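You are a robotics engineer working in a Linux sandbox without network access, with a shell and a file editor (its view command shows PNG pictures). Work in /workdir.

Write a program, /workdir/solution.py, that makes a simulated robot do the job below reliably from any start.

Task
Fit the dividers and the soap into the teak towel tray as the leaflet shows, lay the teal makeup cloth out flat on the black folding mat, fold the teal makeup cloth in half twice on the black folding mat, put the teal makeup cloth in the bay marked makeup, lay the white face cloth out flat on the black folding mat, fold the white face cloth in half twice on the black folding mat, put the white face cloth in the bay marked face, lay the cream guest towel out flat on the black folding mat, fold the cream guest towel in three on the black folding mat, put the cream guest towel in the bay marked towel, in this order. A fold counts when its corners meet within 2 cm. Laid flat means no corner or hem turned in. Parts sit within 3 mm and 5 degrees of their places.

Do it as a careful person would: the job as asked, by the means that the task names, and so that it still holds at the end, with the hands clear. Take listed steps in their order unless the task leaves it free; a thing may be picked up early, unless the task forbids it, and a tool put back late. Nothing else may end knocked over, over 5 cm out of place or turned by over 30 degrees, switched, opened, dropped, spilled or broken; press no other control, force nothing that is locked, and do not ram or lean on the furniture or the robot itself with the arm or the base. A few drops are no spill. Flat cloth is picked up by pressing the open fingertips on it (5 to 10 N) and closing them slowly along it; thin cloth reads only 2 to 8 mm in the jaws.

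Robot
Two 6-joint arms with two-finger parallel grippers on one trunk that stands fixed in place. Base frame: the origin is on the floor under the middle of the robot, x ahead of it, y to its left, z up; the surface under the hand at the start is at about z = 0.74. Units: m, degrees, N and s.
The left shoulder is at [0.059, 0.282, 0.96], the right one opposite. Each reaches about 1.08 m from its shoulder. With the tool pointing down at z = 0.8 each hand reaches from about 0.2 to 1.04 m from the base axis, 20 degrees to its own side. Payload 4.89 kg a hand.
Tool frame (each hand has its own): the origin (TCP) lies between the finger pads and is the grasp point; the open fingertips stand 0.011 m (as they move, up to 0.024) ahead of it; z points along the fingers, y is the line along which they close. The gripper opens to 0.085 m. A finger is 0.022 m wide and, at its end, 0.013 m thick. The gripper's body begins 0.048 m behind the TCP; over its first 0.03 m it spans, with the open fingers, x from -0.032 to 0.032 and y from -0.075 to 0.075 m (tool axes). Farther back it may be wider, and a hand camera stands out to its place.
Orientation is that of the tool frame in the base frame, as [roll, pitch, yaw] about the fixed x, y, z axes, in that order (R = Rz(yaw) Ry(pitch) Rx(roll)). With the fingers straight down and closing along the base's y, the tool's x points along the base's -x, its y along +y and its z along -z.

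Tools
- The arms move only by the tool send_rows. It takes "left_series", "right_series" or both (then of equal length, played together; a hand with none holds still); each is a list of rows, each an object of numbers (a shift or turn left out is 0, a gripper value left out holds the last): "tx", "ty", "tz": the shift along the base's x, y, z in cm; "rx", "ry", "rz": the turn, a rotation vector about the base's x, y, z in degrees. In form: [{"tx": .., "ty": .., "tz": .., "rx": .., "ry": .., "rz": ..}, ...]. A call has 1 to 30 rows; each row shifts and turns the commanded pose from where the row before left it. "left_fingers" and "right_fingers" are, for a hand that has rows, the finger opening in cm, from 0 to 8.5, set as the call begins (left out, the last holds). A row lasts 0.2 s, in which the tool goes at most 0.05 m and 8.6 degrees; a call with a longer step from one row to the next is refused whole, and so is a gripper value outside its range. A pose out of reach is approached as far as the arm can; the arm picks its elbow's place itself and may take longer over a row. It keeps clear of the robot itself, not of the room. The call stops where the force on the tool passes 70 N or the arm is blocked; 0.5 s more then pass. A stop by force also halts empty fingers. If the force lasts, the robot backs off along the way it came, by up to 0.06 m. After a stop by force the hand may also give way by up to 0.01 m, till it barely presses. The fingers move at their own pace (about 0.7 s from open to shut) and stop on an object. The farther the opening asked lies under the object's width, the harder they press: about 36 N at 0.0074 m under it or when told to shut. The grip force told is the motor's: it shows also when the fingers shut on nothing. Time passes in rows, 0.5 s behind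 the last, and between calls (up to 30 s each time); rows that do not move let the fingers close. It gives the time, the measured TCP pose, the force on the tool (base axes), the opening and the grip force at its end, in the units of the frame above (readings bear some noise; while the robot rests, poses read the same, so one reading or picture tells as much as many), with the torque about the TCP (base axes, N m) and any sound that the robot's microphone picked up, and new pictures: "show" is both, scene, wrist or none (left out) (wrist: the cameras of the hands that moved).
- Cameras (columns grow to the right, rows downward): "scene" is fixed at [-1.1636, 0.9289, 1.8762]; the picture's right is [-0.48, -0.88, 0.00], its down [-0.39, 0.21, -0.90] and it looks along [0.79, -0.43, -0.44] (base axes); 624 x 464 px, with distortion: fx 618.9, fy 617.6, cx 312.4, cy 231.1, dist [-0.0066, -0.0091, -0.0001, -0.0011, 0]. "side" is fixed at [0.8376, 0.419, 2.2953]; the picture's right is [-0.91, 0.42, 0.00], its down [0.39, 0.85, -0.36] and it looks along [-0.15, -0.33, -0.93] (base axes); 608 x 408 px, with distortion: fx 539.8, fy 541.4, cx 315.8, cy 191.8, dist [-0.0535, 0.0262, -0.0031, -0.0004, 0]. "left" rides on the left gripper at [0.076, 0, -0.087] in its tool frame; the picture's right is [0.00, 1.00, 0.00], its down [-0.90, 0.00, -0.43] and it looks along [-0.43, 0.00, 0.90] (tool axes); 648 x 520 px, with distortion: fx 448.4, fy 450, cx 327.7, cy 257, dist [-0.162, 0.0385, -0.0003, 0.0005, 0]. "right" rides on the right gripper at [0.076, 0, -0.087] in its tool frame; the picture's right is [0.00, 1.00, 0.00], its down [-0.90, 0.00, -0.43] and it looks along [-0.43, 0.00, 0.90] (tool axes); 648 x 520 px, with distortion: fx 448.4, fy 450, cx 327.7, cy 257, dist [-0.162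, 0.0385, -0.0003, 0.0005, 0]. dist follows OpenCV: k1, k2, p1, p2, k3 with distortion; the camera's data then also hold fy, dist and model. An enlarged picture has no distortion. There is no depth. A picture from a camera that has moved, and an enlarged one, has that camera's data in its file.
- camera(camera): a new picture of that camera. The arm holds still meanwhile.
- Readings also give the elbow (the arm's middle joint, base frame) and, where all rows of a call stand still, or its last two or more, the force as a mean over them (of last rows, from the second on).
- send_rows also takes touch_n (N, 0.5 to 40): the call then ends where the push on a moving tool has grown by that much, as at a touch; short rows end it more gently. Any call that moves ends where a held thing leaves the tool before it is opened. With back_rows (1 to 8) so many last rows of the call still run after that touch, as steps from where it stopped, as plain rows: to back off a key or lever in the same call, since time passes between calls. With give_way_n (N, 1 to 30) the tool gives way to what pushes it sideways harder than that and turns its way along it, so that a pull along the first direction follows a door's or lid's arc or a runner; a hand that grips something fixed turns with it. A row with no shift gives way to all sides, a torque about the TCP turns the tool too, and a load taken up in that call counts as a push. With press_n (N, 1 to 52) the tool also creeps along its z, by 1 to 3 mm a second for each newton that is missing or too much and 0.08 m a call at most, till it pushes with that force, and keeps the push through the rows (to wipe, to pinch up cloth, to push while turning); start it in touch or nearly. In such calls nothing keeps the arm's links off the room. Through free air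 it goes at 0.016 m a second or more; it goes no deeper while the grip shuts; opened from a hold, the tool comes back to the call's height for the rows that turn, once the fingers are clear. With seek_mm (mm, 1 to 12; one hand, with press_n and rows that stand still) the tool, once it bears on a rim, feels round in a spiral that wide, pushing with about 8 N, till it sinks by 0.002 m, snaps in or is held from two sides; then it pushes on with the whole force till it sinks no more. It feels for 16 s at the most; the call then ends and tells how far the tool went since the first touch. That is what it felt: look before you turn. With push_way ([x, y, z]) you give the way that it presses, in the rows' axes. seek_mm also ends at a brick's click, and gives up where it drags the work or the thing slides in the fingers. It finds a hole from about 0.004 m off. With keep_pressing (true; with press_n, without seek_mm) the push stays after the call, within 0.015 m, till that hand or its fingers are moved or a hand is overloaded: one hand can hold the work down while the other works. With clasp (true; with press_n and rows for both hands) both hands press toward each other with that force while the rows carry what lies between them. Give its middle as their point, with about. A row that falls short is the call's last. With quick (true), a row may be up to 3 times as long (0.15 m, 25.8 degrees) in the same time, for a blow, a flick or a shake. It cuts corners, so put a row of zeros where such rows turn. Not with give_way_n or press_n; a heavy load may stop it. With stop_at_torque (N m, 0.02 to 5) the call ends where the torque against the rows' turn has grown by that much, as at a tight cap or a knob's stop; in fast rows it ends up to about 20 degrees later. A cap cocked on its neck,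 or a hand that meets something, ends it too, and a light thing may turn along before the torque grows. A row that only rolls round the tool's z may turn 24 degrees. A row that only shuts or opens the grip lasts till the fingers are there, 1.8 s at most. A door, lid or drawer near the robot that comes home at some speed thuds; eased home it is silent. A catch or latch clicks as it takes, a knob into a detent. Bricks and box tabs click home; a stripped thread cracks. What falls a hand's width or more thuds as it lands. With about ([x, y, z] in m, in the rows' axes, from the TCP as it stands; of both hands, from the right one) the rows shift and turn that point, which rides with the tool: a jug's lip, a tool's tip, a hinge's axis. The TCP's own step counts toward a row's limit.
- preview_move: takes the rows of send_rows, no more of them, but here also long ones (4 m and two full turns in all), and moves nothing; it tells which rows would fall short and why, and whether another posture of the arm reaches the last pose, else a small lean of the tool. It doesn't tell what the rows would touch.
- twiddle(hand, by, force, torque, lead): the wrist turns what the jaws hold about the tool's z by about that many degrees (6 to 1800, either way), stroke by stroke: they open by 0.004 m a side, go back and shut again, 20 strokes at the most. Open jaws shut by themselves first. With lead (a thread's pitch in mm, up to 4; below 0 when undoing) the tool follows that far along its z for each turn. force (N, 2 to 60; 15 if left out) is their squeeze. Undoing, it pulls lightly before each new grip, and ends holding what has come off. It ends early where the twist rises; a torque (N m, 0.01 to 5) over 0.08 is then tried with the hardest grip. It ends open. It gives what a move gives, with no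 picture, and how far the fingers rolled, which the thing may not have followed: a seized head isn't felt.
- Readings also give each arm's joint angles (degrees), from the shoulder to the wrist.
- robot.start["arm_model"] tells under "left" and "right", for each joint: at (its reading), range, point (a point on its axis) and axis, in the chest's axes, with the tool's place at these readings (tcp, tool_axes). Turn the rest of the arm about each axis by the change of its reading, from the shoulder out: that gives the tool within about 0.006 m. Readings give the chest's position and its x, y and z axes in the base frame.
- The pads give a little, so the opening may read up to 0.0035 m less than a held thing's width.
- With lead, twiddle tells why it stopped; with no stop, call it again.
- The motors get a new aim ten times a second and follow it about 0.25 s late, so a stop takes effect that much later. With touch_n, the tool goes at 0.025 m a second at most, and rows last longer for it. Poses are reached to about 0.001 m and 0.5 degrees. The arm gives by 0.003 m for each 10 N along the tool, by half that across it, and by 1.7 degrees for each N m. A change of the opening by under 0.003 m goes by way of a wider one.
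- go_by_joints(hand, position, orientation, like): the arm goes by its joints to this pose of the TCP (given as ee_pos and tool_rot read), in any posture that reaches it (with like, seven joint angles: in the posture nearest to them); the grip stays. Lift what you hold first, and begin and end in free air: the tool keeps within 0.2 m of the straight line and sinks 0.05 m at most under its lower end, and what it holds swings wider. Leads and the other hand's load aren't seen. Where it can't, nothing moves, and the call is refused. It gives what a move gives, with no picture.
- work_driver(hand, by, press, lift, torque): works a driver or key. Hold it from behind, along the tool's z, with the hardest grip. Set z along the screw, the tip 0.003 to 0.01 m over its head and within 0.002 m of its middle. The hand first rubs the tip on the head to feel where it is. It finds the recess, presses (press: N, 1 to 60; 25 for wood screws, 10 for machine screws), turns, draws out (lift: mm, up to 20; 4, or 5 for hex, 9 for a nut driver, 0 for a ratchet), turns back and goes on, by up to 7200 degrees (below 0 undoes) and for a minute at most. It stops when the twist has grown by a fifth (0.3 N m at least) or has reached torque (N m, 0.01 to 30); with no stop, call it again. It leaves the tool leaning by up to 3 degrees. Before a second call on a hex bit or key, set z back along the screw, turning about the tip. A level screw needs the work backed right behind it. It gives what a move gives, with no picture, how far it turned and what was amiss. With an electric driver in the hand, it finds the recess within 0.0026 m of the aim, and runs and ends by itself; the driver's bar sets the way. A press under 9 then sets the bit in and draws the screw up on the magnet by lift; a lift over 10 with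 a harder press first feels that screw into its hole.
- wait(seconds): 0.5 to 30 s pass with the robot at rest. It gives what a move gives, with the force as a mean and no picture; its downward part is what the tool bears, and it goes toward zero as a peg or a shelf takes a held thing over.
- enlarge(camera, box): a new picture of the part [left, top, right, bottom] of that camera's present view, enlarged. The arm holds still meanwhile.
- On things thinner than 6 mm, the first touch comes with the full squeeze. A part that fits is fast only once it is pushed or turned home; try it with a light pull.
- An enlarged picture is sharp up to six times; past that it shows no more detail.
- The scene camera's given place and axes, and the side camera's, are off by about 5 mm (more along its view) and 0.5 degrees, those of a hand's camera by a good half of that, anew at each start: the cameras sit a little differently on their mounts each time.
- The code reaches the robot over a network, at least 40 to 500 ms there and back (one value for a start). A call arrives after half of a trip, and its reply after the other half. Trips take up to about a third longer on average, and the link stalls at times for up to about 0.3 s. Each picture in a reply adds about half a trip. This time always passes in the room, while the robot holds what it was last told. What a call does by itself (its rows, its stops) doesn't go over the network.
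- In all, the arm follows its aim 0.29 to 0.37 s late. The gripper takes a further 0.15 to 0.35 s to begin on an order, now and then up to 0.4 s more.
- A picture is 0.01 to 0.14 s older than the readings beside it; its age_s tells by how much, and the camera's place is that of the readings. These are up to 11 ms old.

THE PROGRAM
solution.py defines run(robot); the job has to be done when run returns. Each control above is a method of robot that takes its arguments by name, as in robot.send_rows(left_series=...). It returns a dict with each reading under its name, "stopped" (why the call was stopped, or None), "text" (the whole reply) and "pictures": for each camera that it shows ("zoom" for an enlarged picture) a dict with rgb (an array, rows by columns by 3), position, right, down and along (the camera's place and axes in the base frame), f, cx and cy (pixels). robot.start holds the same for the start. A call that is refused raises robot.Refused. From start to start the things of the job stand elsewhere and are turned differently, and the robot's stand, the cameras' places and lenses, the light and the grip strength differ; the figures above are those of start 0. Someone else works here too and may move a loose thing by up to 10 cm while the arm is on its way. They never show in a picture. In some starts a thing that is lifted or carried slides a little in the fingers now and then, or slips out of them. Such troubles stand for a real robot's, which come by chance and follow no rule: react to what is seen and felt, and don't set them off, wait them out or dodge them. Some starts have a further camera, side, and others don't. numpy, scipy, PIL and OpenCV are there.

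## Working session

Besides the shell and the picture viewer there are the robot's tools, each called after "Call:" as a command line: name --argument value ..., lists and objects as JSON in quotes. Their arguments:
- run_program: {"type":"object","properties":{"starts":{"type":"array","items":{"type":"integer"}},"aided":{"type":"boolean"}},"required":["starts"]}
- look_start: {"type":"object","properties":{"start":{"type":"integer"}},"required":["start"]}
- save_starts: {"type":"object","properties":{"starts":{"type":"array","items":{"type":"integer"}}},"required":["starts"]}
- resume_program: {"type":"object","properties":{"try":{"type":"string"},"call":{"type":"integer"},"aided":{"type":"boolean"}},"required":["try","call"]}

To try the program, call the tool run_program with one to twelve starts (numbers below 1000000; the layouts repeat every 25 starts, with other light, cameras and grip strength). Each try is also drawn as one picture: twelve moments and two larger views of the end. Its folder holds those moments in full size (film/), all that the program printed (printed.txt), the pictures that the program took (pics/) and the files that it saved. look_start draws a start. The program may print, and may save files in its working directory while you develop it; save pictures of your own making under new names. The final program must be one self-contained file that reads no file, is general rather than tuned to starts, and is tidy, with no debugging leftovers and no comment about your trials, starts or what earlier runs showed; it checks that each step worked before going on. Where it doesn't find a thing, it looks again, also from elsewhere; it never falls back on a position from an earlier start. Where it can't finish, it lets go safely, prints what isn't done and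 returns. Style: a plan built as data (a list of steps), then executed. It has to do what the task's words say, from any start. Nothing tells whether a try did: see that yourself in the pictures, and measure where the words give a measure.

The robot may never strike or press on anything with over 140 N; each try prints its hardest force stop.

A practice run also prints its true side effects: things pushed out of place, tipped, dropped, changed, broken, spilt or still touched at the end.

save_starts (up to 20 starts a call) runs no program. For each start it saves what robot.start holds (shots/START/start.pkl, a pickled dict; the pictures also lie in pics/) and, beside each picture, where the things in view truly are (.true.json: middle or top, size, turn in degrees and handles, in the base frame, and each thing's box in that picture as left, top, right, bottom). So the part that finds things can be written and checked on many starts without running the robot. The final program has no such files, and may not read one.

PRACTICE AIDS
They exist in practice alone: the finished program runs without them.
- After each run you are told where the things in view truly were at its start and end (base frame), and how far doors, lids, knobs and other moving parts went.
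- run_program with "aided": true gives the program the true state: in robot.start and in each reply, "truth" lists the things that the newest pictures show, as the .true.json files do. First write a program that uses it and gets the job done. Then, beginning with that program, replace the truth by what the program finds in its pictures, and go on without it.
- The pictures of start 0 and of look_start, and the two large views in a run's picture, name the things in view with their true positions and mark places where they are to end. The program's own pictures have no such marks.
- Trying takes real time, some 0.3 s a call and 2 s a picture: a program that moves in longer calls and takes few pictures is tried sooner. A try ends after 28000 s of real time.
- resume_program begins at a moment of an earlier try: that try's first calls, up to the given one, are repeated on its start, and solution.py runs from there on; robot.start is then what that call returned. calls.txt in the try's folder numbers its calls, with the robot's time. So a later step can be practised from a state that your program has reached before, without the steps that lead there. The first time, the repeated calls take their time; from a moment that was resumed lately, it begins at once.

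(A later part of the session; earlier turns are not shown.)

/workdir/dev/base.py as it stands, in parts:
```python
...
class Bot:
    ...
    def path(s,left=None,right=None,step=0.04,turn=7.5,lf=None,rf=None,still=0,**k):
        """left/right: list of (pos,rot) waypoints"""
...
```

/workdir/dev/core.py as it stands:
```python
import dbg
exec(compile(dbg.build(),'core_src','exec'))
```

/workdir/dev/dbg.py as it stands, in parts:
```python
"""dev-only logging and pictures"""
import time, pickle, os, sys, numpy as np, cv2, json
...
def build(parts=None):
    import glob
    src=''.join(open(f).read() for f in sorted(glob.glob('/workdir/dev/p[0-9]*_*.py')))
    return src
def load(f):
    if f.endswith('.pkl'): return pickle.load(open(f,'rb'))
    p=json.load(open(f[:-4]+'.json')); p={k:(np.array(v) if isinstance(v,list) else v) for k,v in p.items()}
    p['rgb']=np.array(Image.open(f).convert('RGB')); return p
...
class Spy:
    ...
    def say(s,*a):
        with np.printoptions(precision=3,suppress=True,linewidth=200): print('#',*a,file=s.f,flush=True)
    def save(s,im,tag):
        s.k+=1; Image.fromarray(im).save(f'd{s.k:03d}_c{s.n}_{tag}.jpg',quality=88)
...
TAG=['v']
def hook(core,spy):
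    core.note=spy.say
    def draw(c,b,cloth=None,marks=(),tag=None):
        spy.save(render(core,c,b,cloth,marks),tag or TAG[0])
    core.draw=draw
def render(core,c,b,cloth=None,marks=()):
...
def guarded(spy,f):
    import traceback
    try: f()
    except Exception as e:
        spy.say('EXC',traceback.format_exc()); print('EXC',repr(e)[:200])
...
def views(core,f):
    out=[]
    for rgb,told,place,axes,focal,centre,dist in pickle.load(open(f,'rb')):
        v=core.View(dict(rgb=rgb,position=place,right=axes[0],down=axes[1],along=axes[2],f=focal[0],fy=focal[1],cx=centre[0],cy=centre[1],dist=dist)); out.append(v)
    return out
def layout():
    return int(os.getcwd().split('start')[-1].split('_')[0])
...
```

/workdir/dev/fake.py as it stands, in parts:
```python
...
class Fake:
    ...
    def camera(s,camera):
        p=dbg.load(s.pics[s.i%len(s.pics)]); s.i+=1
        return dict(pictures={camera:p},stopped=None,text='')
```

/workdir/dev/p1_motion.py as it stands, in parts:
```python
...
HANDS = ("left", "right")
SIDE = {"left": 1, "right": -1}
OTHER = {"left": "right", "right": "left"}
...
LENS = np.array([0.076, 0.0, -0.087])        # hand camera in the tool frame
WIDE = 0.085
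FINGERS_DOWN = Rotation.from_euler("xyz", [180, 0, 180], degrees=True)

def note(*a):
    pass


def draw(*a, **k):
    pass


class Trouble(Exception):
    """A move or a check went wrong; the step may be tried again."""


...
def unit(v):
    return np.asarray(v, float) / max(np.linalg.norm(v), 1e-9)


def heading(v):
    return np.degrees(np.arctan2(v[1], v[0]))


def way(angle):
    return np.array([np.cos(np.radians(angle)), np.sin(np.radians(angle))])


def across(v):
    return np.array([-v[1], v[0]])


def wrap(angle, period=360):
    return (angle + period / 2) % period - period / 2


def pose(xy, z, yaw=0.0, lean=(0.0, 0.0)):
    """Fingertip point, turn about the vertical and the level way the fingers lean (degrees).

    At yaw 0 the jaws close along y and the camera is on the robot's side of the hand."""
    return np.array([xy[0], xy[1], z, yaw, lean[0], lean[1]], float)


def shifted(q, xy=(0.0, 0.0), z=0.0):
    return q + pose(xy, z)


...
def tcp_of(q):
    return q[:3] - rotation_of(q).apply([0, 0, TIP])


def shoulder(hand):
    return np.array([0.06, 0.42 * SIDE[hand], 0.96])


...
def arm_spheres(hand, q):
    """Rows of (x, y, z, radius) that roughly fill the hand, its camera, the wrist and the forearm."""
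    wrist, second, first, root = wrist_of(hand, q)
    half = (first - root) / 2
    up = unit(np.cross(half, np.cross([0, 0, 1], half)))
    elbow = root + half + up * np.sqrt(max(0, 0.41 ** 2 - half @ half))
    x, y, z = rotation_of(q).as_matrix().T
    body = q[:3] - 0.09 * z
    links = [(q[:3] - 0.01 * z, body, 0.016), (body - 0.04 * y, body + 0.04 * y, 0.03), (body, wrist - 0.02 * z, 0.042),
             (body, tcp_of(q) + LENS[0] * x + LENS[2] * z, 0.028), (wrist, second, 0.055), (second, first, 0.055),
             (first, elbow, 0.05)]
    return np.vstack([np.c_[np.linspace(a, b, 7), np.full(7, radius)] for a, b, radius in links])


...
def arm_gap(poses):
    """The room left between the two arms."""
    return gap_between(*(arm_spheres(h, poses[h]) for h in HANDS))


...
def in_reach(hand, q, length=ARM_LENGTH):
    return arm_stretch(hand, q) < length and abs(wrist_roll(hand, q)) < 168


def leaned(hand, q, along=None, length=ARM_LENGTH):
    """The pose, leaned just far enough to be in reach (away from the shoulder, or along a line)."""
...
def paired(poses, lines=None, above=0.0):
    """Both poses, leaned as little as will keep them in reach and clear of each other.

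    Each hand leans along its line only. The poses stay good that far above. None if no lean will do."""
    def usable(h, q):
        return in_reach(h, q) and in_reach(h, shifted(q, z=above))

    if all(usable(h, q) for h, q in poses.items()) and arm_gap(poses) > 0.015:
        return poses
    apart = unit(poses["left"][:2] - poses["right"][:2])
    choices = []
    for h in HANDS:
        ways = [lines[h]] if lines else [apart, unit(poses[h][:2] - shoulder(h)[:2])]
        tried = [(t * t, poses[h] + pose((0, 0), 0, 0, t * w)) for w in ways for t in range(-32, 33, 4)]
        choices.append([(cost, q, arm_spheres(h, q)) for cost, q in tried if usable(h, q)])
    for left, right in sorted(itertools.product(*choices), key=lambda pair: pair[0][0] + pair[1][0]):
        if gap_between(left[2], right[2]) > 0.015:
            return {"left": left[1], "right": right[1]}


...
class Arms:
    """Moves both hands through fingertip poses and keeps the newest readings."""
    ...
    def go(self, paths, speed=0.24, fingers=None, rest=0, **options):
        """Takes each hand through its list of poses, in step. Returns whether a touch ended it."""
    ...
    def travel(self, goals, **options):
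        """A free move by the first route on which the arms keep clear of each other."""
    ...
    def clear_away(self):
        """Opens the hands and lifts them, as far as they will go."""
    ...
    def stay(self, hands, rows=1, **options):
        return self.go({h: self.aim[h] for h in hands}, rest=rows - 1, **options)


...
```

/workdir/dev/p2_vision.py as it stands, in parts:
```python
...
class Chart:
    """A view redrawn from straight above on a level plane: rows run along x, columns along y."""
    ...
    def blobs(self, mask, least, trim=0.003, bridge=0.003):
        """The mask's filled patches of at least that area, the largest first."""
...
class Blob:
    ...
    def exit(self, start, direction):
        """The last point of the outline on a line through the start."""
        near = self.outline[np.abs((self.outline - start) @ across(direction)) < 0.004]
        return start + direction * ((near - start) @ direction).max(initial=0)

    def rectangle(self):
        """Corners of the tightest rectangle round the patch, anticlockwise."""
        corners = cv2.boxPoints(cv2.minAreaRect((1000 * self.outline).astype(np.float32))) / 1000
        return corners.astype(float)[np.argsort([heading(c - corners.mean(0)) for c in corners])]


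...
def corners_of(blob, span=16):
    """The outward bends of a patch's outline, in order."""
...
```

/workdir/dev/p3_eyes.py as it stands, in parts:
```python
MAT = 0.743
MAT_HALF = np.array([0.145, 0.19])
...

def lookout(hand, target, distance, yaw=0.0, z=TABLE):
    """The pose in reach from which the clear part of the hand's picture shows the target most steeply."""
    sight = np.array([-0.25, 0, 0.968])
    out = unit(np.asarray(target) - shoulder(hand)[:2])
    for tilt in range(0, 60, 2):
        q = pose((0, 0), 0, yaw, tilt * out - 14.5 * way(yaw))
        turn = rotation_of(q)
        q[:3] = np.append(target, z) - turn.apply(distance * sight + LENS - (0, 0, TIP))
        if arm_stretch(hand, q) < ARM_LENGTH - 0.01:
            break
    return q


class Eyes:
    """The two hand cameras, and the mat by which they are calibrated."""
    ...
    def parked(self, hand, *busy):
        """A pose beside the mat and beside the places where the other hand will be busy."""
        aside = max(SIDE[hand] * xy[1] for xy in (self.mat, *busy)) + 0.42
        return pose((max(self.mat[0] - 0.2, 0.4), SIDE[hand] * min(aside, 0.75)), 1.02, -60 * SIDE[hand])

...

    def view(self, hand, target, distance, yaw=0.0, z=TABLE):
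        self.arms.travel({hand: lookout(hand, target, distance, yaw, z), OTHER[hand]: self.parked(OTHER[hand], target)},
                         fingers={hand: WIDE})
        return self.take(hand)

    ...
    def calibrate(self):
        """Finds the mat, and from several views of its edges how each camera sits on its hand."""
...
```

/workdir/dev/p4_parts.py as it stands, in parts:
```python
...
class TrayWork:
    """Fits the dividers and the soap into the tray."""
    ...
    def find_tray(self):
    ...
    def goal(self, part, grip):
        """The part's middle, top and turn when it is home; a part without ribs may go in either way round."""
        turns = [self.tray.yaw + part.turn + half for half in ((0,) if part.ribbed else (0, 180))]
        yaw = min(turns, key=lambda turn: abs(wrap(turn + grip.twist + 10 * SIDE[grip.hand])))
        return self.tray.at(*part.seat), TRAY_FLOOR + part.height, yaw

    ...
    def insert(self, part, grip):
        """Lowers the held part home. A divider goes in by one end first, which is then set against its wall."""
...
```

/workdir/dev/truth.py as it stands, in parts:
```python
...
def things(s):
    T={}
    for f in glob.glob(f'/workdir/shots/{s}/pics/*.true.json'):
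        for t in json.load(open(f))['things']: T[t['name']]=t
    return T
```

```bash
cd /workdir; python -c "
from PIL import Image
a=Image.open('runs/016_start2/film/08_181s.png').convert('RGB'); b=Image.open('runs/016_start7/film/02_54s.png').convert('RGB'); c=Image.open('runs/016_start2/film/07_145s.png').convert('RGB'); d=Image.open('runs/016_start7/film/05_129s.png').convert('RGB')
W=Image.new('RGB',(1280,800)); W.paste(a,(0,0)); W.paste(b,(640,0)); W.paste(c,(0,400)); W.paste(d,(640,400)); W.save('v/a.png')"; python - <<'E'
import pickle,numpy as np
s=pickle.load(open('/workdir/shots/0/start.pkl','rb'))
import pprint; pprint.pprint(s['arm_model'],width=200,compact=True)
E
```

```text
{'left': {'at': [0.29, 18.18, 0.0, 81.38, 99.57, 89.98, 0.28],
          'axis': [[0.0, 0.0, -1.0], [0.0051, 1.0, 0.0], [0.0, 0.0, 0.0], [0.0051, 1.0, 0.0], [-0.0051, -1.0, 0.0], [1.0, -0.0051, 0.0002], [-0.0002, 0.0003, 1.0]],
          'point': [[0.06, 0.42, 0.0], [0.0593, 0.282, 0.0], [0.0593, 0.282, 0.0], [0.1926, 0.4123, 0.4038], [0.5791, 0.4104, 0.3387], [0.5785, 0.2834, 0.3387], [0.6785, 0.2828, 0.2387]],
          'range': [[-170.0, 170.0], [-95.0, 112.0], [0.0, 0.0], [2.0, 164.0], [-66.0, 273.0], [-170.0, 170.0], [-175.0, 175.0]],
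          'slides': [False, False, False, False, False, False, False],
          'tcp': [0.6785, 0.2828, 0.0967],
          'tool_axes': [[-1.0, 0.0001, -0.0002], [0.0001, 1.0, -0.0003], [0.0002, -0.0003, -1.0]]},
 'right': {'at': [-1.27, 14.77, 0.0, 90.09, 104.87, 90.01, -1.26],
           'axis': [[0.0, 0.0, 1.0], [0.0222, 0.9998, 0.0], [0.0, 0.0, 0.0], [0.0222, 0.9998, 0.0], [-0.0222, -0.9998, 0.0], [-0.9998, 0.0222, -0.0001], [0.0001, -0.0001, -1.0]],
           'point': [[0.06, -0.42, 0.0], [0.0631, -0.282, 0.0], [0.0631, -0.282, 0.0], [0.1685, -0.4154, 0.4109], [0.5473, -0.4238, 0.3104], [0.5501, -0.2969, 0.3104], [0.6501, -0.2991, 0.2104]],
           'range': [[-170.0, 170.0], [-95.0, 112.0], [0.0, 0.0], [2.0, 164.0], [-66.0, 273.0], [-170.0, 170.0], [-175.0, 175.0]],
           'slides': [False, False, False, False, False, False, False],
           'tcp': [0.6501, -0.2991, 0.0683],
           'tool_axes': [[-1.0, 0.0002, -0.0001], [0.0002, 1.0, -0.0001], [0.0001, -0.0001, -1.0]]}}
```

View /workdir/v/a.png

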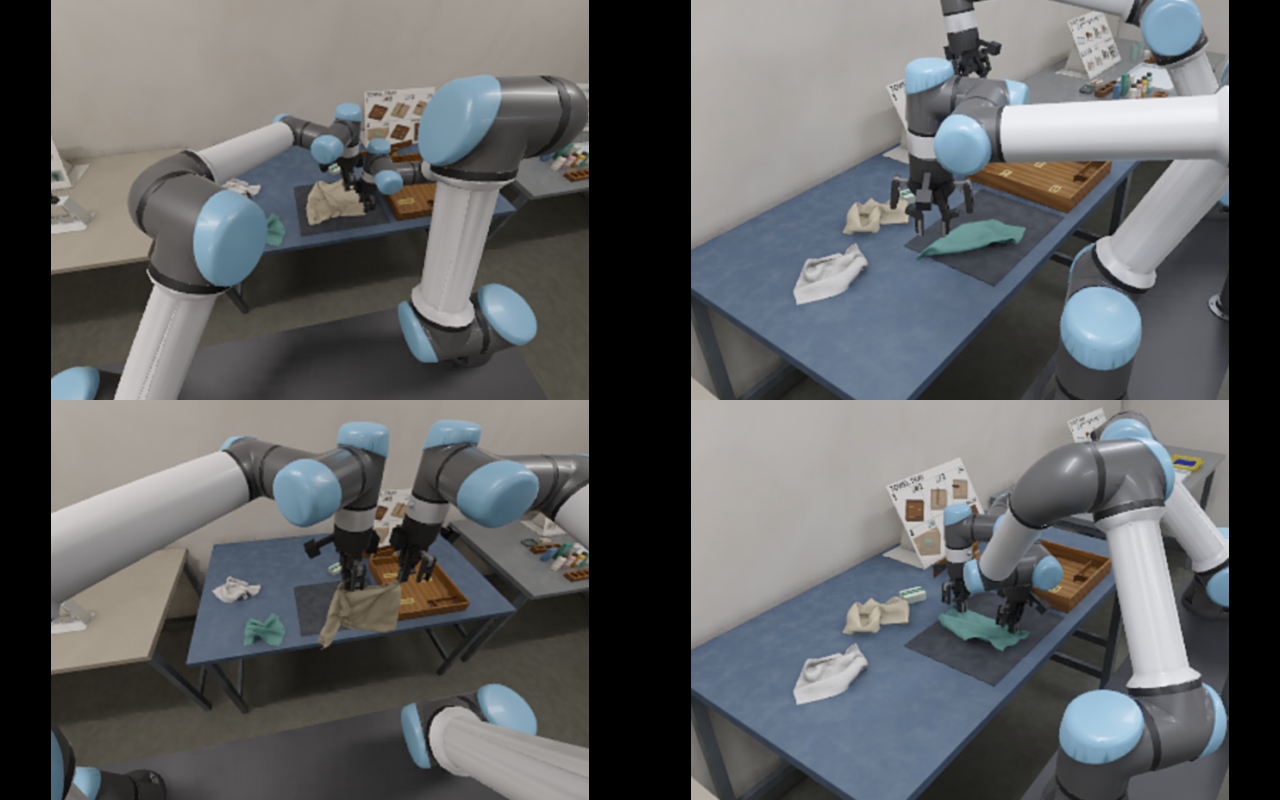

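```bash
cd /workdir; ls runs/016_start4/ | grep _O; python -c "
from PIL import Image
import glob
fs=sorted(glob.glob('runs/016_start4/d*_O*'))[:4]
W=Image.new('RGB',(1296,520))
for i,f in enumerate(fs[1:3]): W.paste(Image.open(f),(648*i,0))
a=Image.open('runs/016_start2/film/07_145s.png').convert('RGB').crop((290,60,480,210)).resize((648,520),Image.LANCZOS)
b=Image.open('start0/pics/000_scene.png').convert('RGB')
X=Image.new('RGB',(1296,1040)); X.paste(W,(0,0)); X.paste(a,(0,520)); X.paste(b,(648,520)); X.save('v/a.png')"
```

```text
d013_c129_OF_w1.2.jpg
d016_c145_OM_w4.0.jpg
d019_c161_ON_w2.6.jpg
d022_c174_OH_w2.6lost.jpg
```

View /workdir/v/a.png

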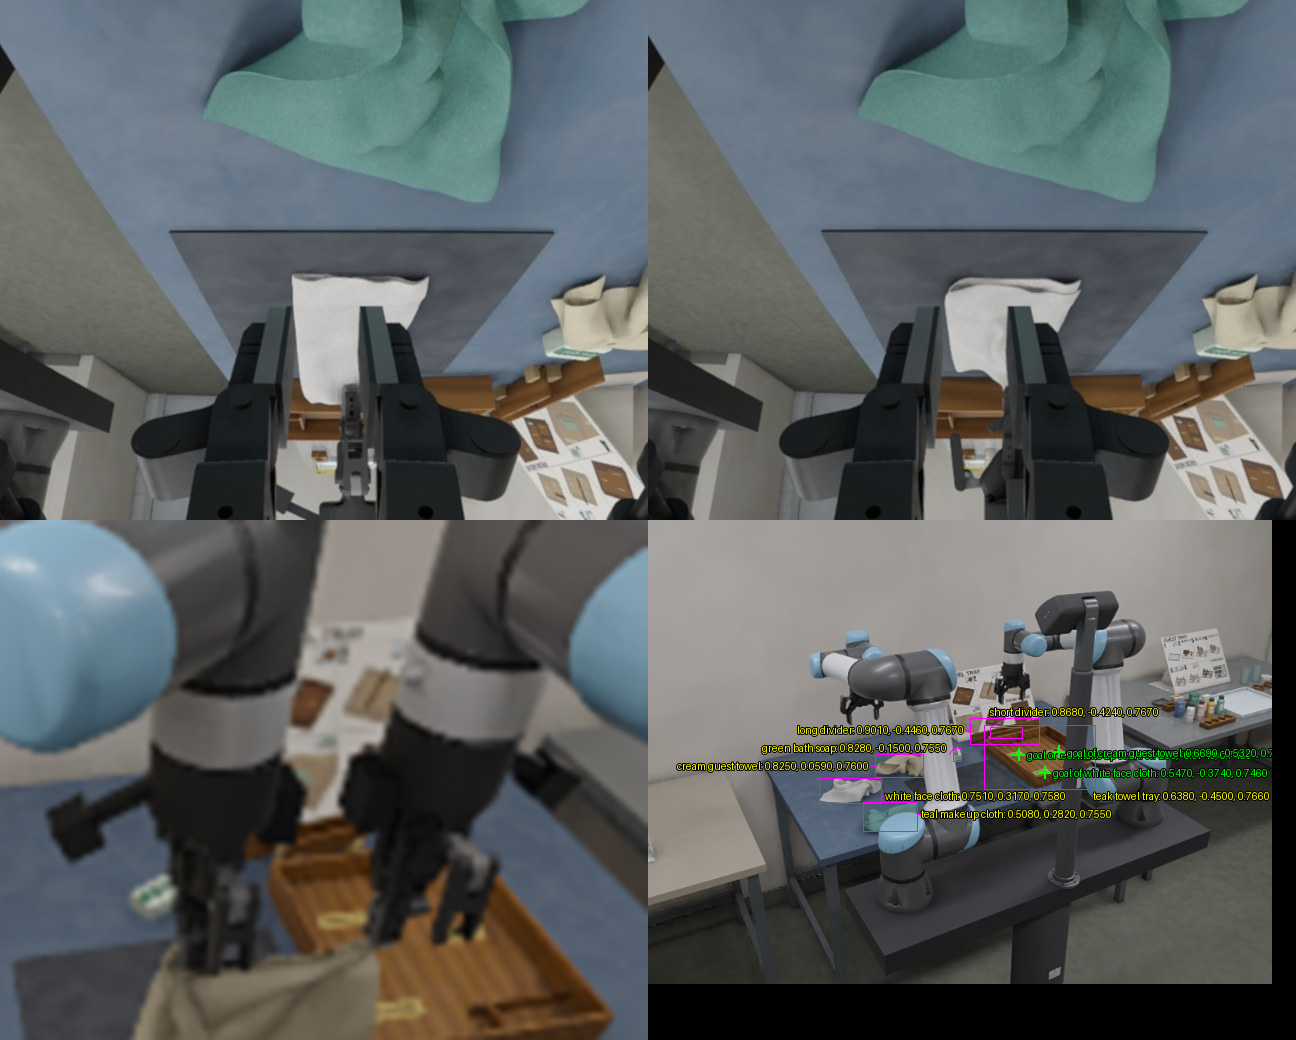

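```bash
cd /workdir; cp dev/p5_cloth.py dev/old_p5b.txt; python - <<'E'
import re
s=open('dev/p1_motion.py').read()
s=s.replace('''             (body, tcp_of(q) + LENS[0] * x + LENS[2] * z, 0.028), (wrist, second, 0.055), (second, first, 0.055),
             (first, elbow, 0.05)]''','''             (body, tcp_of(q) + LENS[0] * x + LENS[2] * z, 0.028), (body - 0.034 * x, body - 0.034 * x - 0.05 * z, 0.016),
             (wrist, second, 0.055), (second, first, 0.055), (first, elbow, 0.05)]''')
s=s.replace('fill the hand, its camera, the wrist','fill the hand, its camera and plug, the wrist')
s=s.replace("for t in range(-32, 33, 4)]","for t in LEANS]")
s=s.replace('''FINGERS_DOWN =''','''LEANS = [s * t for t in (0, 2, 4, 6, 8, 10, 13, 16, 20, 24, 28, 32) for s in (1, -1)][1:]
FINGERS_DOWN =''')
s=s.replace('''def draw(*a, **k):
    pass
''','''def draw(*a, **k):
    pass


def snap(*a, **k):
    pass
''')
open('dev/p1_motion.py','w').write(s)
s=open('dev/p3_eyes.py').read()
s=s.replace("def lookout(hand, target, distance, yaw=0.0, z=TABLE):","def lookout(hand, target, distance, yaw=0.0, z=TABLE, slant=0.0):")
s=s.replace("tilt * out - 14.5 * way(yaw))","tilt * out + (slant - 14.5) * way(yaw))")
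s=s.replace("def view(self, hand, target, distance, yaw=0.0, z=TABLE):\n        self.arms.travel({hand: lookout(hand, target, distance, yaw, z), OTHER[hand]: self.parked(OTHER[hand], target)},","def view(self, hand, target, *how):\n        self.arms.travel({hand: lookout(hand, target, *how), OTHER[hand]: self.parked(OTHER[hand], target)},")
open('dev/p3_eyes.py','w').write(s)
E
cat > dev/p5_cloth.py <<'E'


# ---------------------------------------------------------------- cloths

X, Y = np.eye(2)
PRESS = 7                                    # push of the open fingertips on cloth (N)
BEYOND = 0.004                               # how far outside a hem the outer fingertip comes down
HELD = 0.0013                                # the jaws read less than this when they are empty
dice = np.random.default_rng(0)
V = {}


class Cloth:
    """A cloth's colour test and size, and the middle and half sizes of its bay in the tray."""

    def __init__(self, name, colour, size, bay, bay_half):
        self.name, self.colour, self.size = name, colour, np.array(size)
        self.bay, self.bay_half = bay, np.array(bay_half)
        self.place = None


TEAL = Cloth("teal makeup cloth", is_teal, (0.25, 0.25), (0.091, 0.076), (0.088, 0.079))
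WHITE = Cloth("white face cloth", is_white, (0.25, 0.25), (-0.091, 0.076), (0.088, 0.079))
CREAM = Cloth("cream guest towel", is_cream, (0.25, 0.325), (0.031, -0.082), (0.148, 0.073))


class Hem:
    """A straight stretch of outline that begins at a square corner; the cloth lies to its left."""

    def __init__(self, start, end, whole, worth):
        self.start, self.end, self.whole, self.worth = start, end, whole, worth
        self.length = np.linalg.norm(end - start)
        self.along = unit(end - start)
        self.inward = across(self.along)


def hems_of(blob, cloth):
    corners = corners_of(blob)
    count = len(blob.outline)
    hems = []
    for corner in corners:
        if abs(corner.angle - 90) > 15 or corner.blunt > 0.007 or min(corner.reach) < 25:
            continue
        for step, run in zip((1, -1), corner.reach):
            ends = [c for c in corners if c is not corner and 0 <= run + 6 - (step * (c.index - corner.index)) % count < 45]
            far = max(ends, key=lambda c: (step * (c.index - corner.index)) % count, default=None)
            end = far.point if far else blob.outline[(corner.index + step * (run - 10)) % count]
            length = np.linalg.norm(end - corner.point)
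            if not 0.09 < length < cloth.size.max() + 0.02:
                continue
            fits = np.abs(length - cloth.size + 0.008).min() < 0.025
            whole = bool(far) and fits and abs(far.angle - 90) < 25
            worth = length + 0.2 * whole - 0.003 * abs(corner.angle - 90) + 0.0003 * min(min(corner.reach), 100)
            hems.append(Hem(*(corner.point, end)[::step], whole, worth))
    return sorted(hems, key=lambda hem: -hem.worth)


class Sheet:
    """A patch taken as four-cornered: its axes are those nearest to the base's x and y."""

    def __init__(self, blob):
        self.blob = blob
        frame = blob.rectangle()
        turn = wrap(heading(frame[1] - frame[0]), 90)
        self.marks = [np.argmax(blob.outline @ way(turn + 45 + 90 * k)) for k in range(4)]
        self.corners = far_left, near_left, near_right, far_right = blob.outline[self.marks]
        self.middle = self.corners.mean(0)
        spans = np.array([far_left + far_right - near_left - near_right, far_left + near_left - far_right - near_right]) / 2
        self.size = np.linalg.norm(spans, axis=1)
        self.x, self.y = spans / self.size[:, None]
        self.sides = np.linalg.norm(np.roll(self.corners, -1, 0) - self.corners, axis=1)
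        self.diagonals = np.linalg.norm(self.corners[:2] - self.corners[2:], axis=1)

    def dents(self):
        """How far each side bends inward from the line between its corners."""
        outline = self.blob.outline
        return np.array([((np.roll(outline, -a, 0)[:(b - a) % len(outline) + 1] - outline[a])
                          @ across(unit(outline[b] - outline[a]))).max() for a, b in zip(self.marks, np.roll(self.marks, -1))])

    def is_flat(self, cloth):
        return (self.blob.area > 0.95 * cloth.size.prod() and (self.sides > np.tile(cloth.size, 2) - 0.016).all()
                and (self.diagonals > np.linalg.norm(cloth.size) - 0.02).all() and self.dents().max() < 0.008)


def edge_drop(q):
    """How much lower than the fingertips' middle their edge stands when the hand leans."""
    return 0.011 * np.sin(np.radians(np.linalg.norm(q[4:])))


class Hold:
    """Two hands on one line of cloth; angle is the way from the right hand to the left."""

    def __init__(self, middle, span, angle, twists, toes):
        self.middle, self.span, self.angle, self.twists, self.toes = middle, span, angle, twists, toes

    def poses(self, middle, z, angle, slack=0.0, lean=(0, 0)):
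        return {h: pose(middle + SIDE[h] * way(angle) * (self.span - slack) / 2, z, angle + self.twists[h],
                        lean - SIDE[h] * self.toes[h] * way(angle)) for h in HANDS}

    def route(self, stations):
        """Both hands' poses at the grip and at each station, or None if the arms can't pass through them."""
        both = self.poses(self.middle, MAT, self.angle)
        route = [paired(both, {h: way(q[3]) for h, q in both.items()}, 0.06)]
        for station in stations:
            if route[-1] is None:
                return None
            route.append(paired(self.poses(*station)))
        if route[-1] is None:
            return None
        halfway = [{h: (a[h] + b[h]) / 2 for h in HANDS} for a, b in zip(route, route[1:])]
        if all(arm_gap(both) > 0.008 and all(in_reach(h, both[h], 0.813) for h in HANDS) for both in halfway):
            return route


def best_route(a, b, stations_for, toes=(0, 0)):
    """The least strained way for two hands to take the points a and b and pass through the hold's stations."""
    found = []
    for (right, left), toe in (((a, b), toes), ((b, a), toes[::-1])):
        angle = wrap(heading(left - right) - 90) + 90
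        for inward in ((0, 0), (180, 0), (0, 180)) if -20 < angle < 200 else ():
            hold = Hold((a + b) / 2, np.linalg.norm(b - a), angle, {"right": -inward[0], "left": inward[1] - 180},
                        {"right": toe[0], "left": toe[1]})
            route = hold.route(stations_for(hold))
            if route:
                strain = sum(np.linalg.norm(q[4:]) for q in route[0].values()) + abs(angle - 90) / 2 + 0.05 * sum(inward)
                found.append((strain, hold, route))
                break
    if not found:
        raise Trouble("the two hands can't take the cloth there")
    return min(found, key=lambda option: option[0])[1:]


def tracks(route):
    return {h: [both[h] for both in route] for h in HANDS}


class ClothWork:
    """Lays cloths flat, folds them and puts them in their bays."""

    def __init__(self, arms, eyes, trays):
        self.arms, self.eyes, self.trays = arms, eyes, trays
        self.led = None
        self.crease = X

    @property
    def mat(self):
        return self.eyes.mat

    def lane(self, right, left):
        """A point on the mat within those limits of its middle, towards where both arms reach well."""
        return self.mat + Y * np.clip(0.4 * (0.03 - self.mat[1]), -right, left)

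    def look(self, cloth, distance=0.5):
        areas = [self.mat + offset for offset in ((0.08, 0.33), (0.22, 0.08), (0, 0), (0, 0.5), (0.25, 0.45))]
        target = areas.pop(0) if cloth.place is None else cloth.place
        for _ in range(9):
            view = self.eyes.view("left" if target[1] > -0.02 else "right", target, distance)
            chart = Chart(view, target, (0.24, 0.36), MAT + 0.002)
            room = (chart.xy[..., 1] > self.mat[1] - 0.21) & (chart.xy[..., 0] > self.mat[0] - 0.19)
            blob = next(iter(chart.blobs(cloth.colour(chart) & room, 0.005)), None)
            draw(chart, blob, cloth)
            if blob and blob.whole:
                cloth.place = blob.middle
                return blob
            if not blob and not areas:
                break
            target, distance = blob.middle if blob else areas.pop(0), 0.6
        raise Trouble(f"the {cloth.name} is not in sight")

    # -- taking hold and letting go

    def pinch(self, grips, opening, inward=np.zeros(2), tilt=0.0, scoop=False, least=HELD, tries=2):
        """Presses the open fingertips on the cloth and shuts them.

        In a scoop the inner fingertip stays where it is, so that the outer one gathers up every layer of an edge."""
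        arms = self.arms
        grips = {h: q + pose((0, 0), edge_drop(q), 0, tilt * inward) for h, q in grips.items()}
        goals = {h: self.eyes.parked(h, *grips.values()) for h in HANDS}
        goals.update({h: shifted(q, z=0.06) for h, q in grips.items()})
        arms.travel(goals, fingers={h: opening for h in grips})
        for _ in range(tries):
            arms.go({h: shifted(q, z=0.005) for h, q in grips.items()}, speed=0.1)
            arms.stay(grips, 4, press_n=PRESS)
            widths = np.linspace(opening, 0.011, 4)
            for before, width in zip(widths, widths[1:]) if scoop else ():
                arms.go({h: shifted(arms.aim[h], inward * (before - width) / 2) for h in grips}, speed=0.01,
                        press_n=PRESS, fingers={h: width for h in grips})
            arms.stay(grips, 4, press_n=PRESS, fingers={h: 0 for h in grips})
            if min(arms.reading[h + "_grasp_force"] for h in grips) < 20 or max(arms.width(h) for h in grips) > 2 * least:
                arms.go({h: shifted(arms.aim[h], z=0.003) for h in grips}, rest=2)
            note("pinched", opening, [(h, arms.width(h), arms.reading[h + "_grasp_force"], round(np.linalg.norm(q[4:]))) for h, q in grips.items()])
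            grips = {h: shifted(q, 0.005 * inward) for h, q in grips.items() if arms.width(h) < least}
            if not grips:
                return
            opening += 0.01
            arms.go({h: shifted(q, z=0.025) for h, q in grips.items()}, fingers={h: opening for h in grips}, rest=2)
        raise Trouble("the pinch is empty")

    def rise(self, hands, by=0.07):
        self.arms.go({h: leaned(h, shifted(self.arms.aim[h], z=by)) for h in hands})

    def let_go(self, hands, opening=0.035):
        self.arms.stay(hands, fingers={h: opening for h in hands})
        self.rise(hands)

    def brush_out(self, forward, height):
        """Lets go of a hem and strokes it forward with the rear fingertips, so that it unrolls."""
        arms = self.arms
        low = {h: np.r_[q[:2], MAT + height + edge_drop(q), q[3:]] for h, q in arms.aim.items()}
        arms.stay(HANDS, fingers={h: 0.05 for h in HANDS})
        snap("open")
        arms.go({h: [low[h], leaned(h, shifted(low[h], 0.065 * forward))] for h in HANDS}, speed=0.06)
        self.rise(HANDS)

    def slip_out(self, forward, opening=0.02):
        """Lets go of a crease and draws the fingers off it."""
        arms = self.arms
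        arms.stay(HANDS, fingers={h: opening for h in HANDS})
        arms.go({h: [leaned(h, shifted(q, 0.022 * forward, 0.014)), leaned(h, shifted(q, 0.025 * forward, 0.07))]
                 for h, q in arms.aim.items()}, speed=0.1)

    # -- laying flat

    def drag_out(self, cloth, blob):
        """Hangs the cloth from one outlying point and trails it onto the mat, which leaves a corner at its tail."""
        arms = self.arms
        corner = max(corners_of(blob), key=lambda c: np.linalg.norm(c.point - blob.middle) - 0.001 * abs(c.angle - 85)
                     + 0.0005 * min(min(c.reach), 60) - 3 * max(0, np.linalg.norm(c.point - shoulder("left")[:2]) - 0.92)
                     + 0.04 * dice.random())
        note("drag_out", corner.point, corner.angle)
        hand = "left"
        q = pose(corner.point + 0.032 * corner.inward, MAT + 0.07, wrap(heading(corner.inward) + 30, 180) - 30)
        self.pinch({hand: shifted(leaned(hand, q, way(q[3])), z=-0.07)}, 0.05, corner.inward, least=0.0016)
        length = np.linalg.norm(cloth.size)
        q = arms.aim[hand]
        along = way(65)
        end = self.lane(0.02, 0.05) + (-0.07, -0.09) + along * (length - 0.03)
        yaw = np.clip(wrap(heading(-along) + q[3] - heading(corner.inward) + 30) - 30, -150, 120)
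        start = end - along * (length + 0.02)
        arms.go({hand: [leaned(hand, pose(q[:2] - (0.04, 0), TABLE + length * 0.8, q[3])),
                        leaned(hand, pose(start, MAT + length, yaw)),
                        leaned(hand, pose(end - 0.06 * along, MAT + 0.04, yaw)),
                        leaned(hand, pose(end, MAT + 0.012, yaw))]})
        cloth.place = self.mat
        self.let_go([hand])

    def plan_spread(self, cloth, hem, opening):
        """How to hang the cloth from two points of a hem and trail it onto the mat, its other face up."""
        drop = cloth.size[np.argmax(np.abs(cloth.size - hem.length))] if hem.whole else 0.9 * np.linalg.norm(cloth.size)
        spare = MAT_HALF[1] - hem.length / 2 - 0.018
        lane = self.lane(min(spare, 0.03), min(spare, 0.07))

        def stations(hold):
            hold.forward = f = X * np.sign(way(hold.angle - 90) @ hem.inward)
            end = lane + f * (drop / 2 - 0.04)
            start = end - f * min(drop + 0.02, drop / 2 + 0.16)
            return [(hold.middle + 0.3 * drop * hem.inward, MAT + 0.7 * drop, hold.angle, 0.008),
                    ((hold.middle + start) / 2, MAT + drop + 0.03, (hold.angle + 90) / 2, 0.008),
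                    (start, MAT + drop + 0.01, 90, 0.003), (end - 0.05 * f, MAT + 0.05, 90, 0.003),
                    (end, MAT + (0.01 if hem.whole and V.get("rel") == "sweep" else 0.028), 90, 0.003)]

        inset = np.clip(0.1 * hem.length, 0.013, 0.024)
        ends = [p + inset * s * hem.along for p, s in ((hem.start, 1), (hem.end, -1))]
        if hem.worth:
            ends = [self.blob.exit(p + 0.02 * hem.inward, -hem.inward) + (opening / 2 - BEYOND) * hem.inward for p in ends]
        return best_route(*ends, stations)

    def spread(self, cloth, hem, opening, hold, route):
        arms = self.arms
        note("spread", hem.start, hem.end, round(hem.length, 3), hem.whole, round(hold.angle), hold.twists, hold.forward, V)
        self.pinch(route[0], opening, hem.inward, 1.5 * bool(hem.worth))
        cloth.place = self.mat
        arms.go(tracks(route[1:4]), rest=3)
        arms.go(tracks(route[4:]), speed=0.16)
        self.led = hold.forward
        if hem.whole and V.get("rel") == "sweep":
            self.brush_out(hold.forward, 0.004)
        else:
            self.let_go(HANDS, 0.05)

    def unfold(self, cloth, blob, afresh):
        """One move that should leave the cloth flatter; returns its kind."""
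        self.blob = blob
        hems = hems_of(blob, cloth)
        for hem in hems:
            hem.worth += 0.05 * dice.random() + 0.15 * (cloth is CREAM and hem.whole and hem.length > 0.29)
            if self.led is not None:
                hem.worth += -0.3 * (hem.inward @ self.led < -0.7) + 0.04 * (hem.whole and hem.inward @ self.led > 0.7)
        hems = [hem for hem in sorted(hems, key=lambda hem: -hem.worth) if hem.worth > 0.1][:4]
        far = max(itertools.combinations([c.point + 0.01 * c.inward for c in corners_of(blob)], 2),
                  key=lambda pair: np.linalg.norm(pair[0] - pair[1]) + 0.03 * dice.random(), default=None)
        if far and np.linalg.norm(far[0] - far[1]) > 0.2 and self.last != "stretch":
            hems.append(Hem(*far, False, None))
        for hem in () if afresh else hems:
            opening = V.get("w", 0.034) if hem.worth else 0.044
            try:
                hold, route = self.plan_spread(cloth, hem, opening)
            except Trouble:
                note("no route", hem.start, hem.end)
                continue
            self.spread(cloth, hem, opening, hold, route)
            return "whole" if hem.whole else "part" if hem.worth else "stretch"
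        self.led = None
        self.drag_out(cloth, blob)
        return "drag"

    def on_mat(self, sheet):
        return (np.abs(sheet.corners - self.mat) < MAT_HALF + 0.008).all()

    def lay_flat(self, cloth, moves=30):
        self.last, self.led, best, stalls = None, None, 0.0, 0
        for _ in range(moves):
            blob = self.look(cloth)
            sheet, spread = Sheet(blob), blob.area / cloth.size.prod()
            note("STATE", self.last, round(spread, 3), 1000 * sheet.sides, 1000 * sheet.diagonals, 1000 * sheet.dents(), 1000 * (sheet.middle - self.mat))
            if sheet.is_flat(cloth) and self.on_mat(sheet):
                return
            if spread > best + 0.04 or spread > 0.8 or self.last == "drag":
                best, stalls = spread, 0
            try:
                self.last = self.unfold(cloth, blob, stalls >= 4 or np.linalg.norm(blob.middle - self.mat) > 0.2)
                stalls += 1
                snap(None, self.last)
            except Trouble as trouble:
                note("TROUBLE", trouble)
                snap(None, "fail")
                stalls += 0.5
                self.arms.clear_away()
        raise Trouble(f"the {cloth.name} won't lie flat")

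    # -- folding

    def fold_at_middle(self, ends, length, forward, goal, opening, toes=(0, 0), least=HELD):
        """Pinches a crease line at both ends, lets the halves hang and lays them down together around the goal."""
        half = length / 2
        end = goal + forward * (half / 2 - 0.015)

        def stations(hold):
            angle = hold.angle + wrap(heading(forward) + 90 - hold.angle, 180)
            return [(hold.middle, MAT + half + 0.02, hold.angle, 0.003),
                    (end - forward * (half + 0.01), MAT + half + 0.015, angle, 0.003),
                    (end - 0.04 * forward, MAT + 0.035, angle, 0.003, -25 * forward),
                    (end, MAT + 0.014, angle, 0.003, -35 * forward)]

        hold, route = best_route(*ends, stations, toes)
        note("middle", round(hold.angle), hold.twists, [q[4:] for q in route[0].values()], [q[4:] for q in route[-1].values()])
        self.pinch(route[0], opening, least=least)
        if any(toes):
            snap("grip")
        self.arms.go(tracks(route[1:3]), speed=0.12, rest=2)
        if any(toes):
            snap("hang")
        self.arms.go(tracks(route[3:]), speed=0.1)
        self.slip_out(forward)

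    def fold_over(self, sheet, open_side, opening):
        """Scoops up both layers of the far end and lays them on the near end."""
        blob, forward, bite = sheet.blob, -sheet.x, opening - BEYOND
        lines = [blob.exit(sheet.middle + 0.1 * sheet.x, s * open_side) - 0.015 * s * open_side for s in (1, -1)]
        edges = [blob.exit(p, sheet.x) for p in lines]
        goals = [blob.exit(blob.exit(sheet.middle - 0.1 * sheet.x, s * open_side) - 0.015 * s * open_side, forward) for s in (1, -1)]
        start, end = np.mean(edges, 0) + bite * forward, np.mean(goals, 0) - (bite + V.get("short", 0)) * forward
        radius = np.linalg.norm(end - start) / 2

        def stations(hold):
            angle = hold.angle + wrap(heading(goals[1] - goals[0]) - hold.angle, 180)
            return [(start + (end - start) * t, MAT + 0.004 + radius * z, hold.angle + t * (angle - hold.angle), 0.002)
                    for t, z in ((0.15, 0.6), (0.48, 0.9), (0.8, 0.6), (1, 0.1))]

        hold, route = best_route(*[p + (opening / 2 - BEYOND) * forward for p in edges], stations, (2, 8))
        note("over", round(hold.angle), hold.twists, [q[4:] for q in route[0].values()])
        self.pinch(route[0], opening, forward, 2.5, scoop=True)
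        snap("grip")
        self.arms.go(tracks(route[1:3]), speed=0.1)
        snap("hang")
        self.arms.go(tracks(route[3:]), speed=0.1)
        self.brush_out(forward, V.get("height", 0.007))
        self.crease = sheet.x

    def fold_twice(self, cloth):
        sheet = Sheet(self.look(cloth))
        side = 1 if self.mat[1] < 0.03 else -1
        far_left, near_left, near_right, far_right = sheet.corners
        shift = -side * sheet.y * V.get("offset", 0) / 2
        ends = [(far_left + far_right) / 2 - 0.022 * sheet.x + shift, (near_left + near_right) / 2 + 0.022 * sheet.x + shift]
        self.fold_at_middle(ends, sheet.size[1], side * Y, self.lane(0.03, 0.06), 0.042)
        snap(None, "fold1")
        sheet = Sheet(self.look(cloth, 0.36))
        note("ONCE", 1000 * sheet.sides, 1000 * sheet.diagonals, 1000 * sheet.dents(), 1000 * (sheet.middle - self.mat))
        open_side = -side * sheet.y
        if V.get("second") == "middle":
            ends = [sheet.blob.exit(sheet.middle, s * open_side) - inset * s * open_side for s, inset in ((1, V["inset"]), (-1, 0.014))]
            self.fold_at_middle(ends, sheet.size[0], -X, self.lane(0.06, 0.06) + 0.02 * X, V["w2"], (V["toe"], 4))
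            self.crease = -X
        else:
            self.fold_over(sheet, open_side, V["w2"])
        snap(None, "fold2")
        sheet = Sheet(self.look(cloth, 0.3))
        note("TWICE", 1000 * sheet.sides, 1000 * sheet.diagonals, 1000 * sheet.dents(), 1000 * (sheet.middle - self.mat))
        snap("inspect", sheet.middle, -self.crease + open_side)

    def fold_in_three(self, cloth):
        """Lifts the line a third of the way along and lays it on the far end, so that the towel lies in a Z."""
        arms = self.arms
        sheet = Sheet(self.look(cloth))
        third = sheet.size[1] / 3
        f = sheet.y * (1 if self.mat[1] < 0.03 else -1)
        line = sheet.middle - f * third / 2
        crease = line + f * third

        def stations(hold):
            return [(line + f * third * 0.3, MAT + third * 0.7, hold.angle, 0.003),
                    (crease - f * 0.005, MAT + third - 0.008, hold.angle, 0.003),
                    (crease + f * (third - 0.015) * 0.7, MAT + third * 0.6, hold.angle, 0.003),
                    (crease + f * (third - 0.02), MAT + 0.018, hold.angle, 0.003, -25 * f)]

        hold, route = best_route(*[sheet.blob.exit(line, s * sheet.x) - 0.022 * s * sheet.x for s in (1, -1)], stations)
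        note("three", hold.angle, hold.twists, [q[4:] for q in route[0].values()])
        self.pinch(route[0], 0.042)
        arms.go(tracks(route[1:3]), speed=0.1, rest=2)
        arms.go(tracks(route[3:]), speed=0.1)
        self.slip_out(f)
        self.crease = -X
        cloth.place = crease + f * third / 2
        snap(None, "fold3")
        sheet = Sheet(self.look(cloth, 0.36))
        note("THREE", 1000 * sheet.sides, 1000 * sheet.diagonals, 1000 * sheet.dents(), 1000 * (sheet.middle - self.mat))
        snap("inspect", sheet.middle - 0.08 * X, -X)

    # -- putting away

    def stow(self, cloth):
        """Scoops up one end of the folded cloth, carries it hanging and trails it into its bay."""
        arms, hand, opening = self.arms, "right", V["w3"]
        self.trays.find_tray()
        tray = self.trays.tray
        sheet = Sheet(self.look(cloth, 0.4))
        inward = -sheet.x * np.sign(sheet.x @ self.crease)
        edge = sheet.blob.exit(sheet.middle, -inward)
        length, bite = sheet.size[0], opening - BEYOND
        hang = length - bite
        q = pose(edge + (opening / 2 - BEYOND) * inward, MAT + 0.06, heading(sheet.x) + 90)
        self.pinch({hand: shifted(leaned(hand, q, way(q[3])), z=-0.06)}, opening, inward, V["tilt3"], scoop=True)
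        snap("grip3")
        f = way(tray.yaw) * np.sign(inward[0]) * (1 if V["flip"] else -1)
        bay, yaw, high = tray.at(*cloth.bay), tray.yaw + 90, TRAY_RIM + hang + 0.03
        over = bay - f * (length / 2 - 0.05)
        arms.go({hand: [leaned(hand, p) for p in (pose(q[:2] + 0.4 * hang * inward, MAT + 0.7 * hang, q[3]),
                                                  pose(q[:2] + 0.6 * hang * inward, high, q[3]))]}, speed=0.12)
        snap("hang3")
        arms.go({hand: [leaned(hand, p) for p in (pose((q[:2] + over) / 2, high, yaw), pose(over, high, yaw))]}, speed=0.16, rest=2)
        end = bay + f * (length / 2 - bite + (0 if V["flip"] else 0.004))
        arms.go({hand: [leaned(hand, p) for p in (pose(over, TRAY_FLOOR + hang + 0.022, yaw),
                                                  pose(bay - f * (length / 2 + 0.008), TRAY_FLOOR + hang + 0.012, yaw),
                                                  pose(end - 0.035 * f, TRAY_FLOOR + 0.035, yaw),
                                                  pose(end, TRAY_FLOOR + V["low"], yaw))]}, speed=0.08)
        snap("laid3")
        self.let_go([hand], 0.04)
        snap("bay", bay, cloth)
E
cat > solution.py <<'E'
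import sys,os; sys.path.insert(0,'/workdir/dev')
import core,dbg,truth,numpy as np,itertools
from core import *
STARTS=[0,1,2,3,4,6,7,9,14,17,18,19]
SECOND=[dict(second='over',w2=0.036,height=0.007),dict(second='middle',w2=0.045,offset=0.008,inset=0.009,toe=4),
        dict(second='over',w2=0.044,height=0.006),dict(second='middle',w2=0.055,offset=0.012,inset=0.010,toe=3),
        dict(second='over',w2=0.032,height=0.008),dict(second='middle',w2=0.055,offset=0.006,inset=0.008,toe=7)]
STOW=[dict(w3=0.045,tilt3=3.5,flip=True,low=0.014),dict(w3=0.045,tilt3=3.5,flip=False,low=0.010),dict(w3=0.036,tilt3=5,flip=True,low=0.025),dict(w3=0.058,tilt3=3,flip=False,low=0.008)]
def run(robot):
    spy=dbg.Spy(robot); dbg.hook(core,spy); n=STARTS.index(dbg.layout()) if dbg.layout() in STARTS else dbg.layout()
    def main():
        a=Arms(spy); e=Eyes(a); e.calibrate(); t=TrayWork(a,e); w=ClothWork(a,e,t); dbg.snaps(core,spy,a,e)
        def attempt(f,*args):
            try: f(*args); return True
            except Trouble as x: spy.say('TROUBLE',f.__name__,x); print(f.__name__,str(x)[:60],end='; '); a.clear_away()
        if not os.environ.get('NORIGID'):
          for part in (LONG,SHORT,SOAP): attempt(t.fit,part) or attempt(t.fit,part)
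        for i,cloth in enumerate((TEAL,WHITE,CREAM)):
            if spy.t>900: break
            core.V.clear(); core.V.update(SECOND[(2*n+i+n//3)%6]); core.V.update(STOW[(n+i+n//4)%4]); core.V['rel']=['sweep','drop','sweep'][(n+i)%3]
            spy.say('CLOTH',cloth.name,core.V); dbg.TAG[0]='heap'
            attempt(w.lay_flat,cloth,11); dbg.TAG[0]='flat'
            attempt(w.fold_in_three if cloth is CREAM else w.fold_twice,cloth); dbg.TAG[0]='pick'
            attempt(w.stow,cloth)
        a.travel({h:e.parked(h) for h in HANDS})
    dbg.guarded(spy,main)
E
cat >> dev/dbg.py <<'E'
def snaps(core,spy,a,e):
    def scene(tag,p,half=0.14):
        c=spy.start['pictures']['scene']; d=np.asarray(p)-c['position']; z=d@c['along']
        u,v=c['cx']+c['f']*(d@c['right'])/z,c['cy']+c['f']*(d@c['down'])/z; r=max(c['f']*half/z,20); H,W=c['rgb'].shape[:2]
        box=[int(max(0,u-r)),int(max(0,v-r*0.8)),int(min(W,u+r)),int(min(H,v+r*0.8))]
        try: spy.save(spy.enlarge(camera='scene',box=box)['pictures']['zoom']['rgb'],'Z'+tag)
        except Exception as x: spy.say('nozoom',repr(x)[:80])
    def snap(tag,*args):
        if tag is None: TAG[0]=args[0]; return
        if os.environ.get('FAKE'): return
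        if tag=='inspect':
            mid,d=args; h='left' if mid[1]>0 else 'right'
            try: spy.save(e.view(h,mid,0.27,float(np.clip(core.heading(-d),-135,135)),core.MAT,52).rgb,'inspect')
            except core.Trouble as x: spy.say('noinspect',x)
        elif tag=='bay':
            bay,cloth=args; v=e.view('right',bay,0.36,0,core.TRAY_FLOOR); c=core.Chart(v,bay,(0.24,0.36),core.TRAY_FLOOR+0.004)
            b=c.blobs(cloth.colour(c)&c.box(bay,cloth.bay_half+0.01),0.003); spy.save(render(core,c,b[0] if b else None),'bay')
        else:
            hs=['right'] if tag.endswith('3') else ['left','right']
            if tag=='open' and TAG[0]!='fold1': return
            scene(tag,np.mean([a.aim[h][:3] for h in hs],0)-(0,0,0.03 if 'hang' in tag else 0),0.17 if tag=='hang3' else 0.13)
            h=hs[0] if len(hs)==1 else 'right' if e.mat[1]<0.03 else 'left'
            if 'grip' not in tag: spy.save(spy.camera(camera=h)['pictures'][h]['rgb'],'W'+tag)
    core.snap=snap
E
cat > /tmp/fk3.py <<'E'
import sys,os; sys.path[:0]=['/workdir/dev','/workdir']; os.environ['FAKE']=os.environ['NORIGID']='1'
import fake,solution,core,dbg,glob,numpy as np,truth,time
s=dbg.layout(); T=truth.things(s); m=np.array(T.get('black folding mat',{'top':[.545,.03]})['top'][:2])
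def cal(e): e.mat=m
core.Eyes.calibrate=cal
def ft(t): t.tray=core.Box(m+(0.043,-0.38),0,core.TRAY_HALF,core.TABLE,core.TRAY_RIM)
core.TrayWork.find_tray=ft
rng=np.random.default_rng(s); cnt={}
def look(w,cloth,distance=0.5):
    k=cnt[cloth.name]=cnt.get(cloth.name,-1)+1
    t=w.mat; half=cloth.size/2; yaw=rng.normal(0,3); off=rng.normal(0,0.006,2); tag=dbg.TAG[0]; side=1 if m[1]<0.03 else -1
    if k==0: t=m+{'t':(-0.04,0.33),'w':(0.17,0.39),'c':(0.27,0.13)}[cloth.name[0]]; half=np.array([0.08,0.06])
    elif k==1: half=np.array([0.07,0.1]); yaw=rng.uniform(0,90)
    elif k==2: half=np.array([0.125,0.06]); off=w.lane(0.03,0.07)-m
    elif k==3: half=half*0.95; off=w.lane(0.03,0.04)-m
    elif tag=='fold1': half=np.array([0.123,0.062]); off=w.lane(0.03,0.06)-m
    elif tag in('fold2','pick','fold3'):
        half,off=(np.array([0.123,0.055]),np.array([0,side*0.108])) if cloth is core.CREAM else (np.array([0.062,0.062]),w.lane(0.03,0.06)-m-0.06*core.X*w.crease[0]*(w.crease[0]>0))
    else: off=(w.lane(0.03,0.04)-m)*(0.3 if cloth is core.CREAM else 1)
    w.arms.travel({'left':core.lookout('left',t,distance),'right':w.eyes.parked('right')})
    c=core.Chart.__new__(core.Chart); c.cell=0.001; c.origin=t-(0.24,0.36); c.xy=c.origin+0.001*np.moveaxis(np.mgrid[:480,:720],0,-1); c.seen=np.ones((480,720),bool)
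    return c.blobs(c.box(t+off,half,yaw),0.004)[0]
core.ClothWork.look=look
r=fake.Fake(s); o=r.send_rows; r.send_rows=lambda **k: dict(o(**k),stopped=None)
t0=time.time(); solution.run(r); print(s,m,'noroute',open('log.txt').read().count('no route'),'t',r.s['time_s'],'cpu',round(time.time()-t0))
E
for s in $(seq 0 24); do mkdir -p /tmp/x_start$s; done; for s in 0 1 2 14; do (cd /tmp/x_start$s; python /tmp/fk3.py; grep -A12 EXC log.txt); done
```

```text
0 [ 0.595 -0.07 ] noroute 0 t 498.6 cpu 14
1 [0.645 0.28 ] noroute 5 t 483.6 cpu 23
2 [ 0.645 -0.22 ] noroute 0 t 495.6 cpu 15
14 [ 0.695 -0.17 ] noroute 1 t 502.8 cpu 23
```

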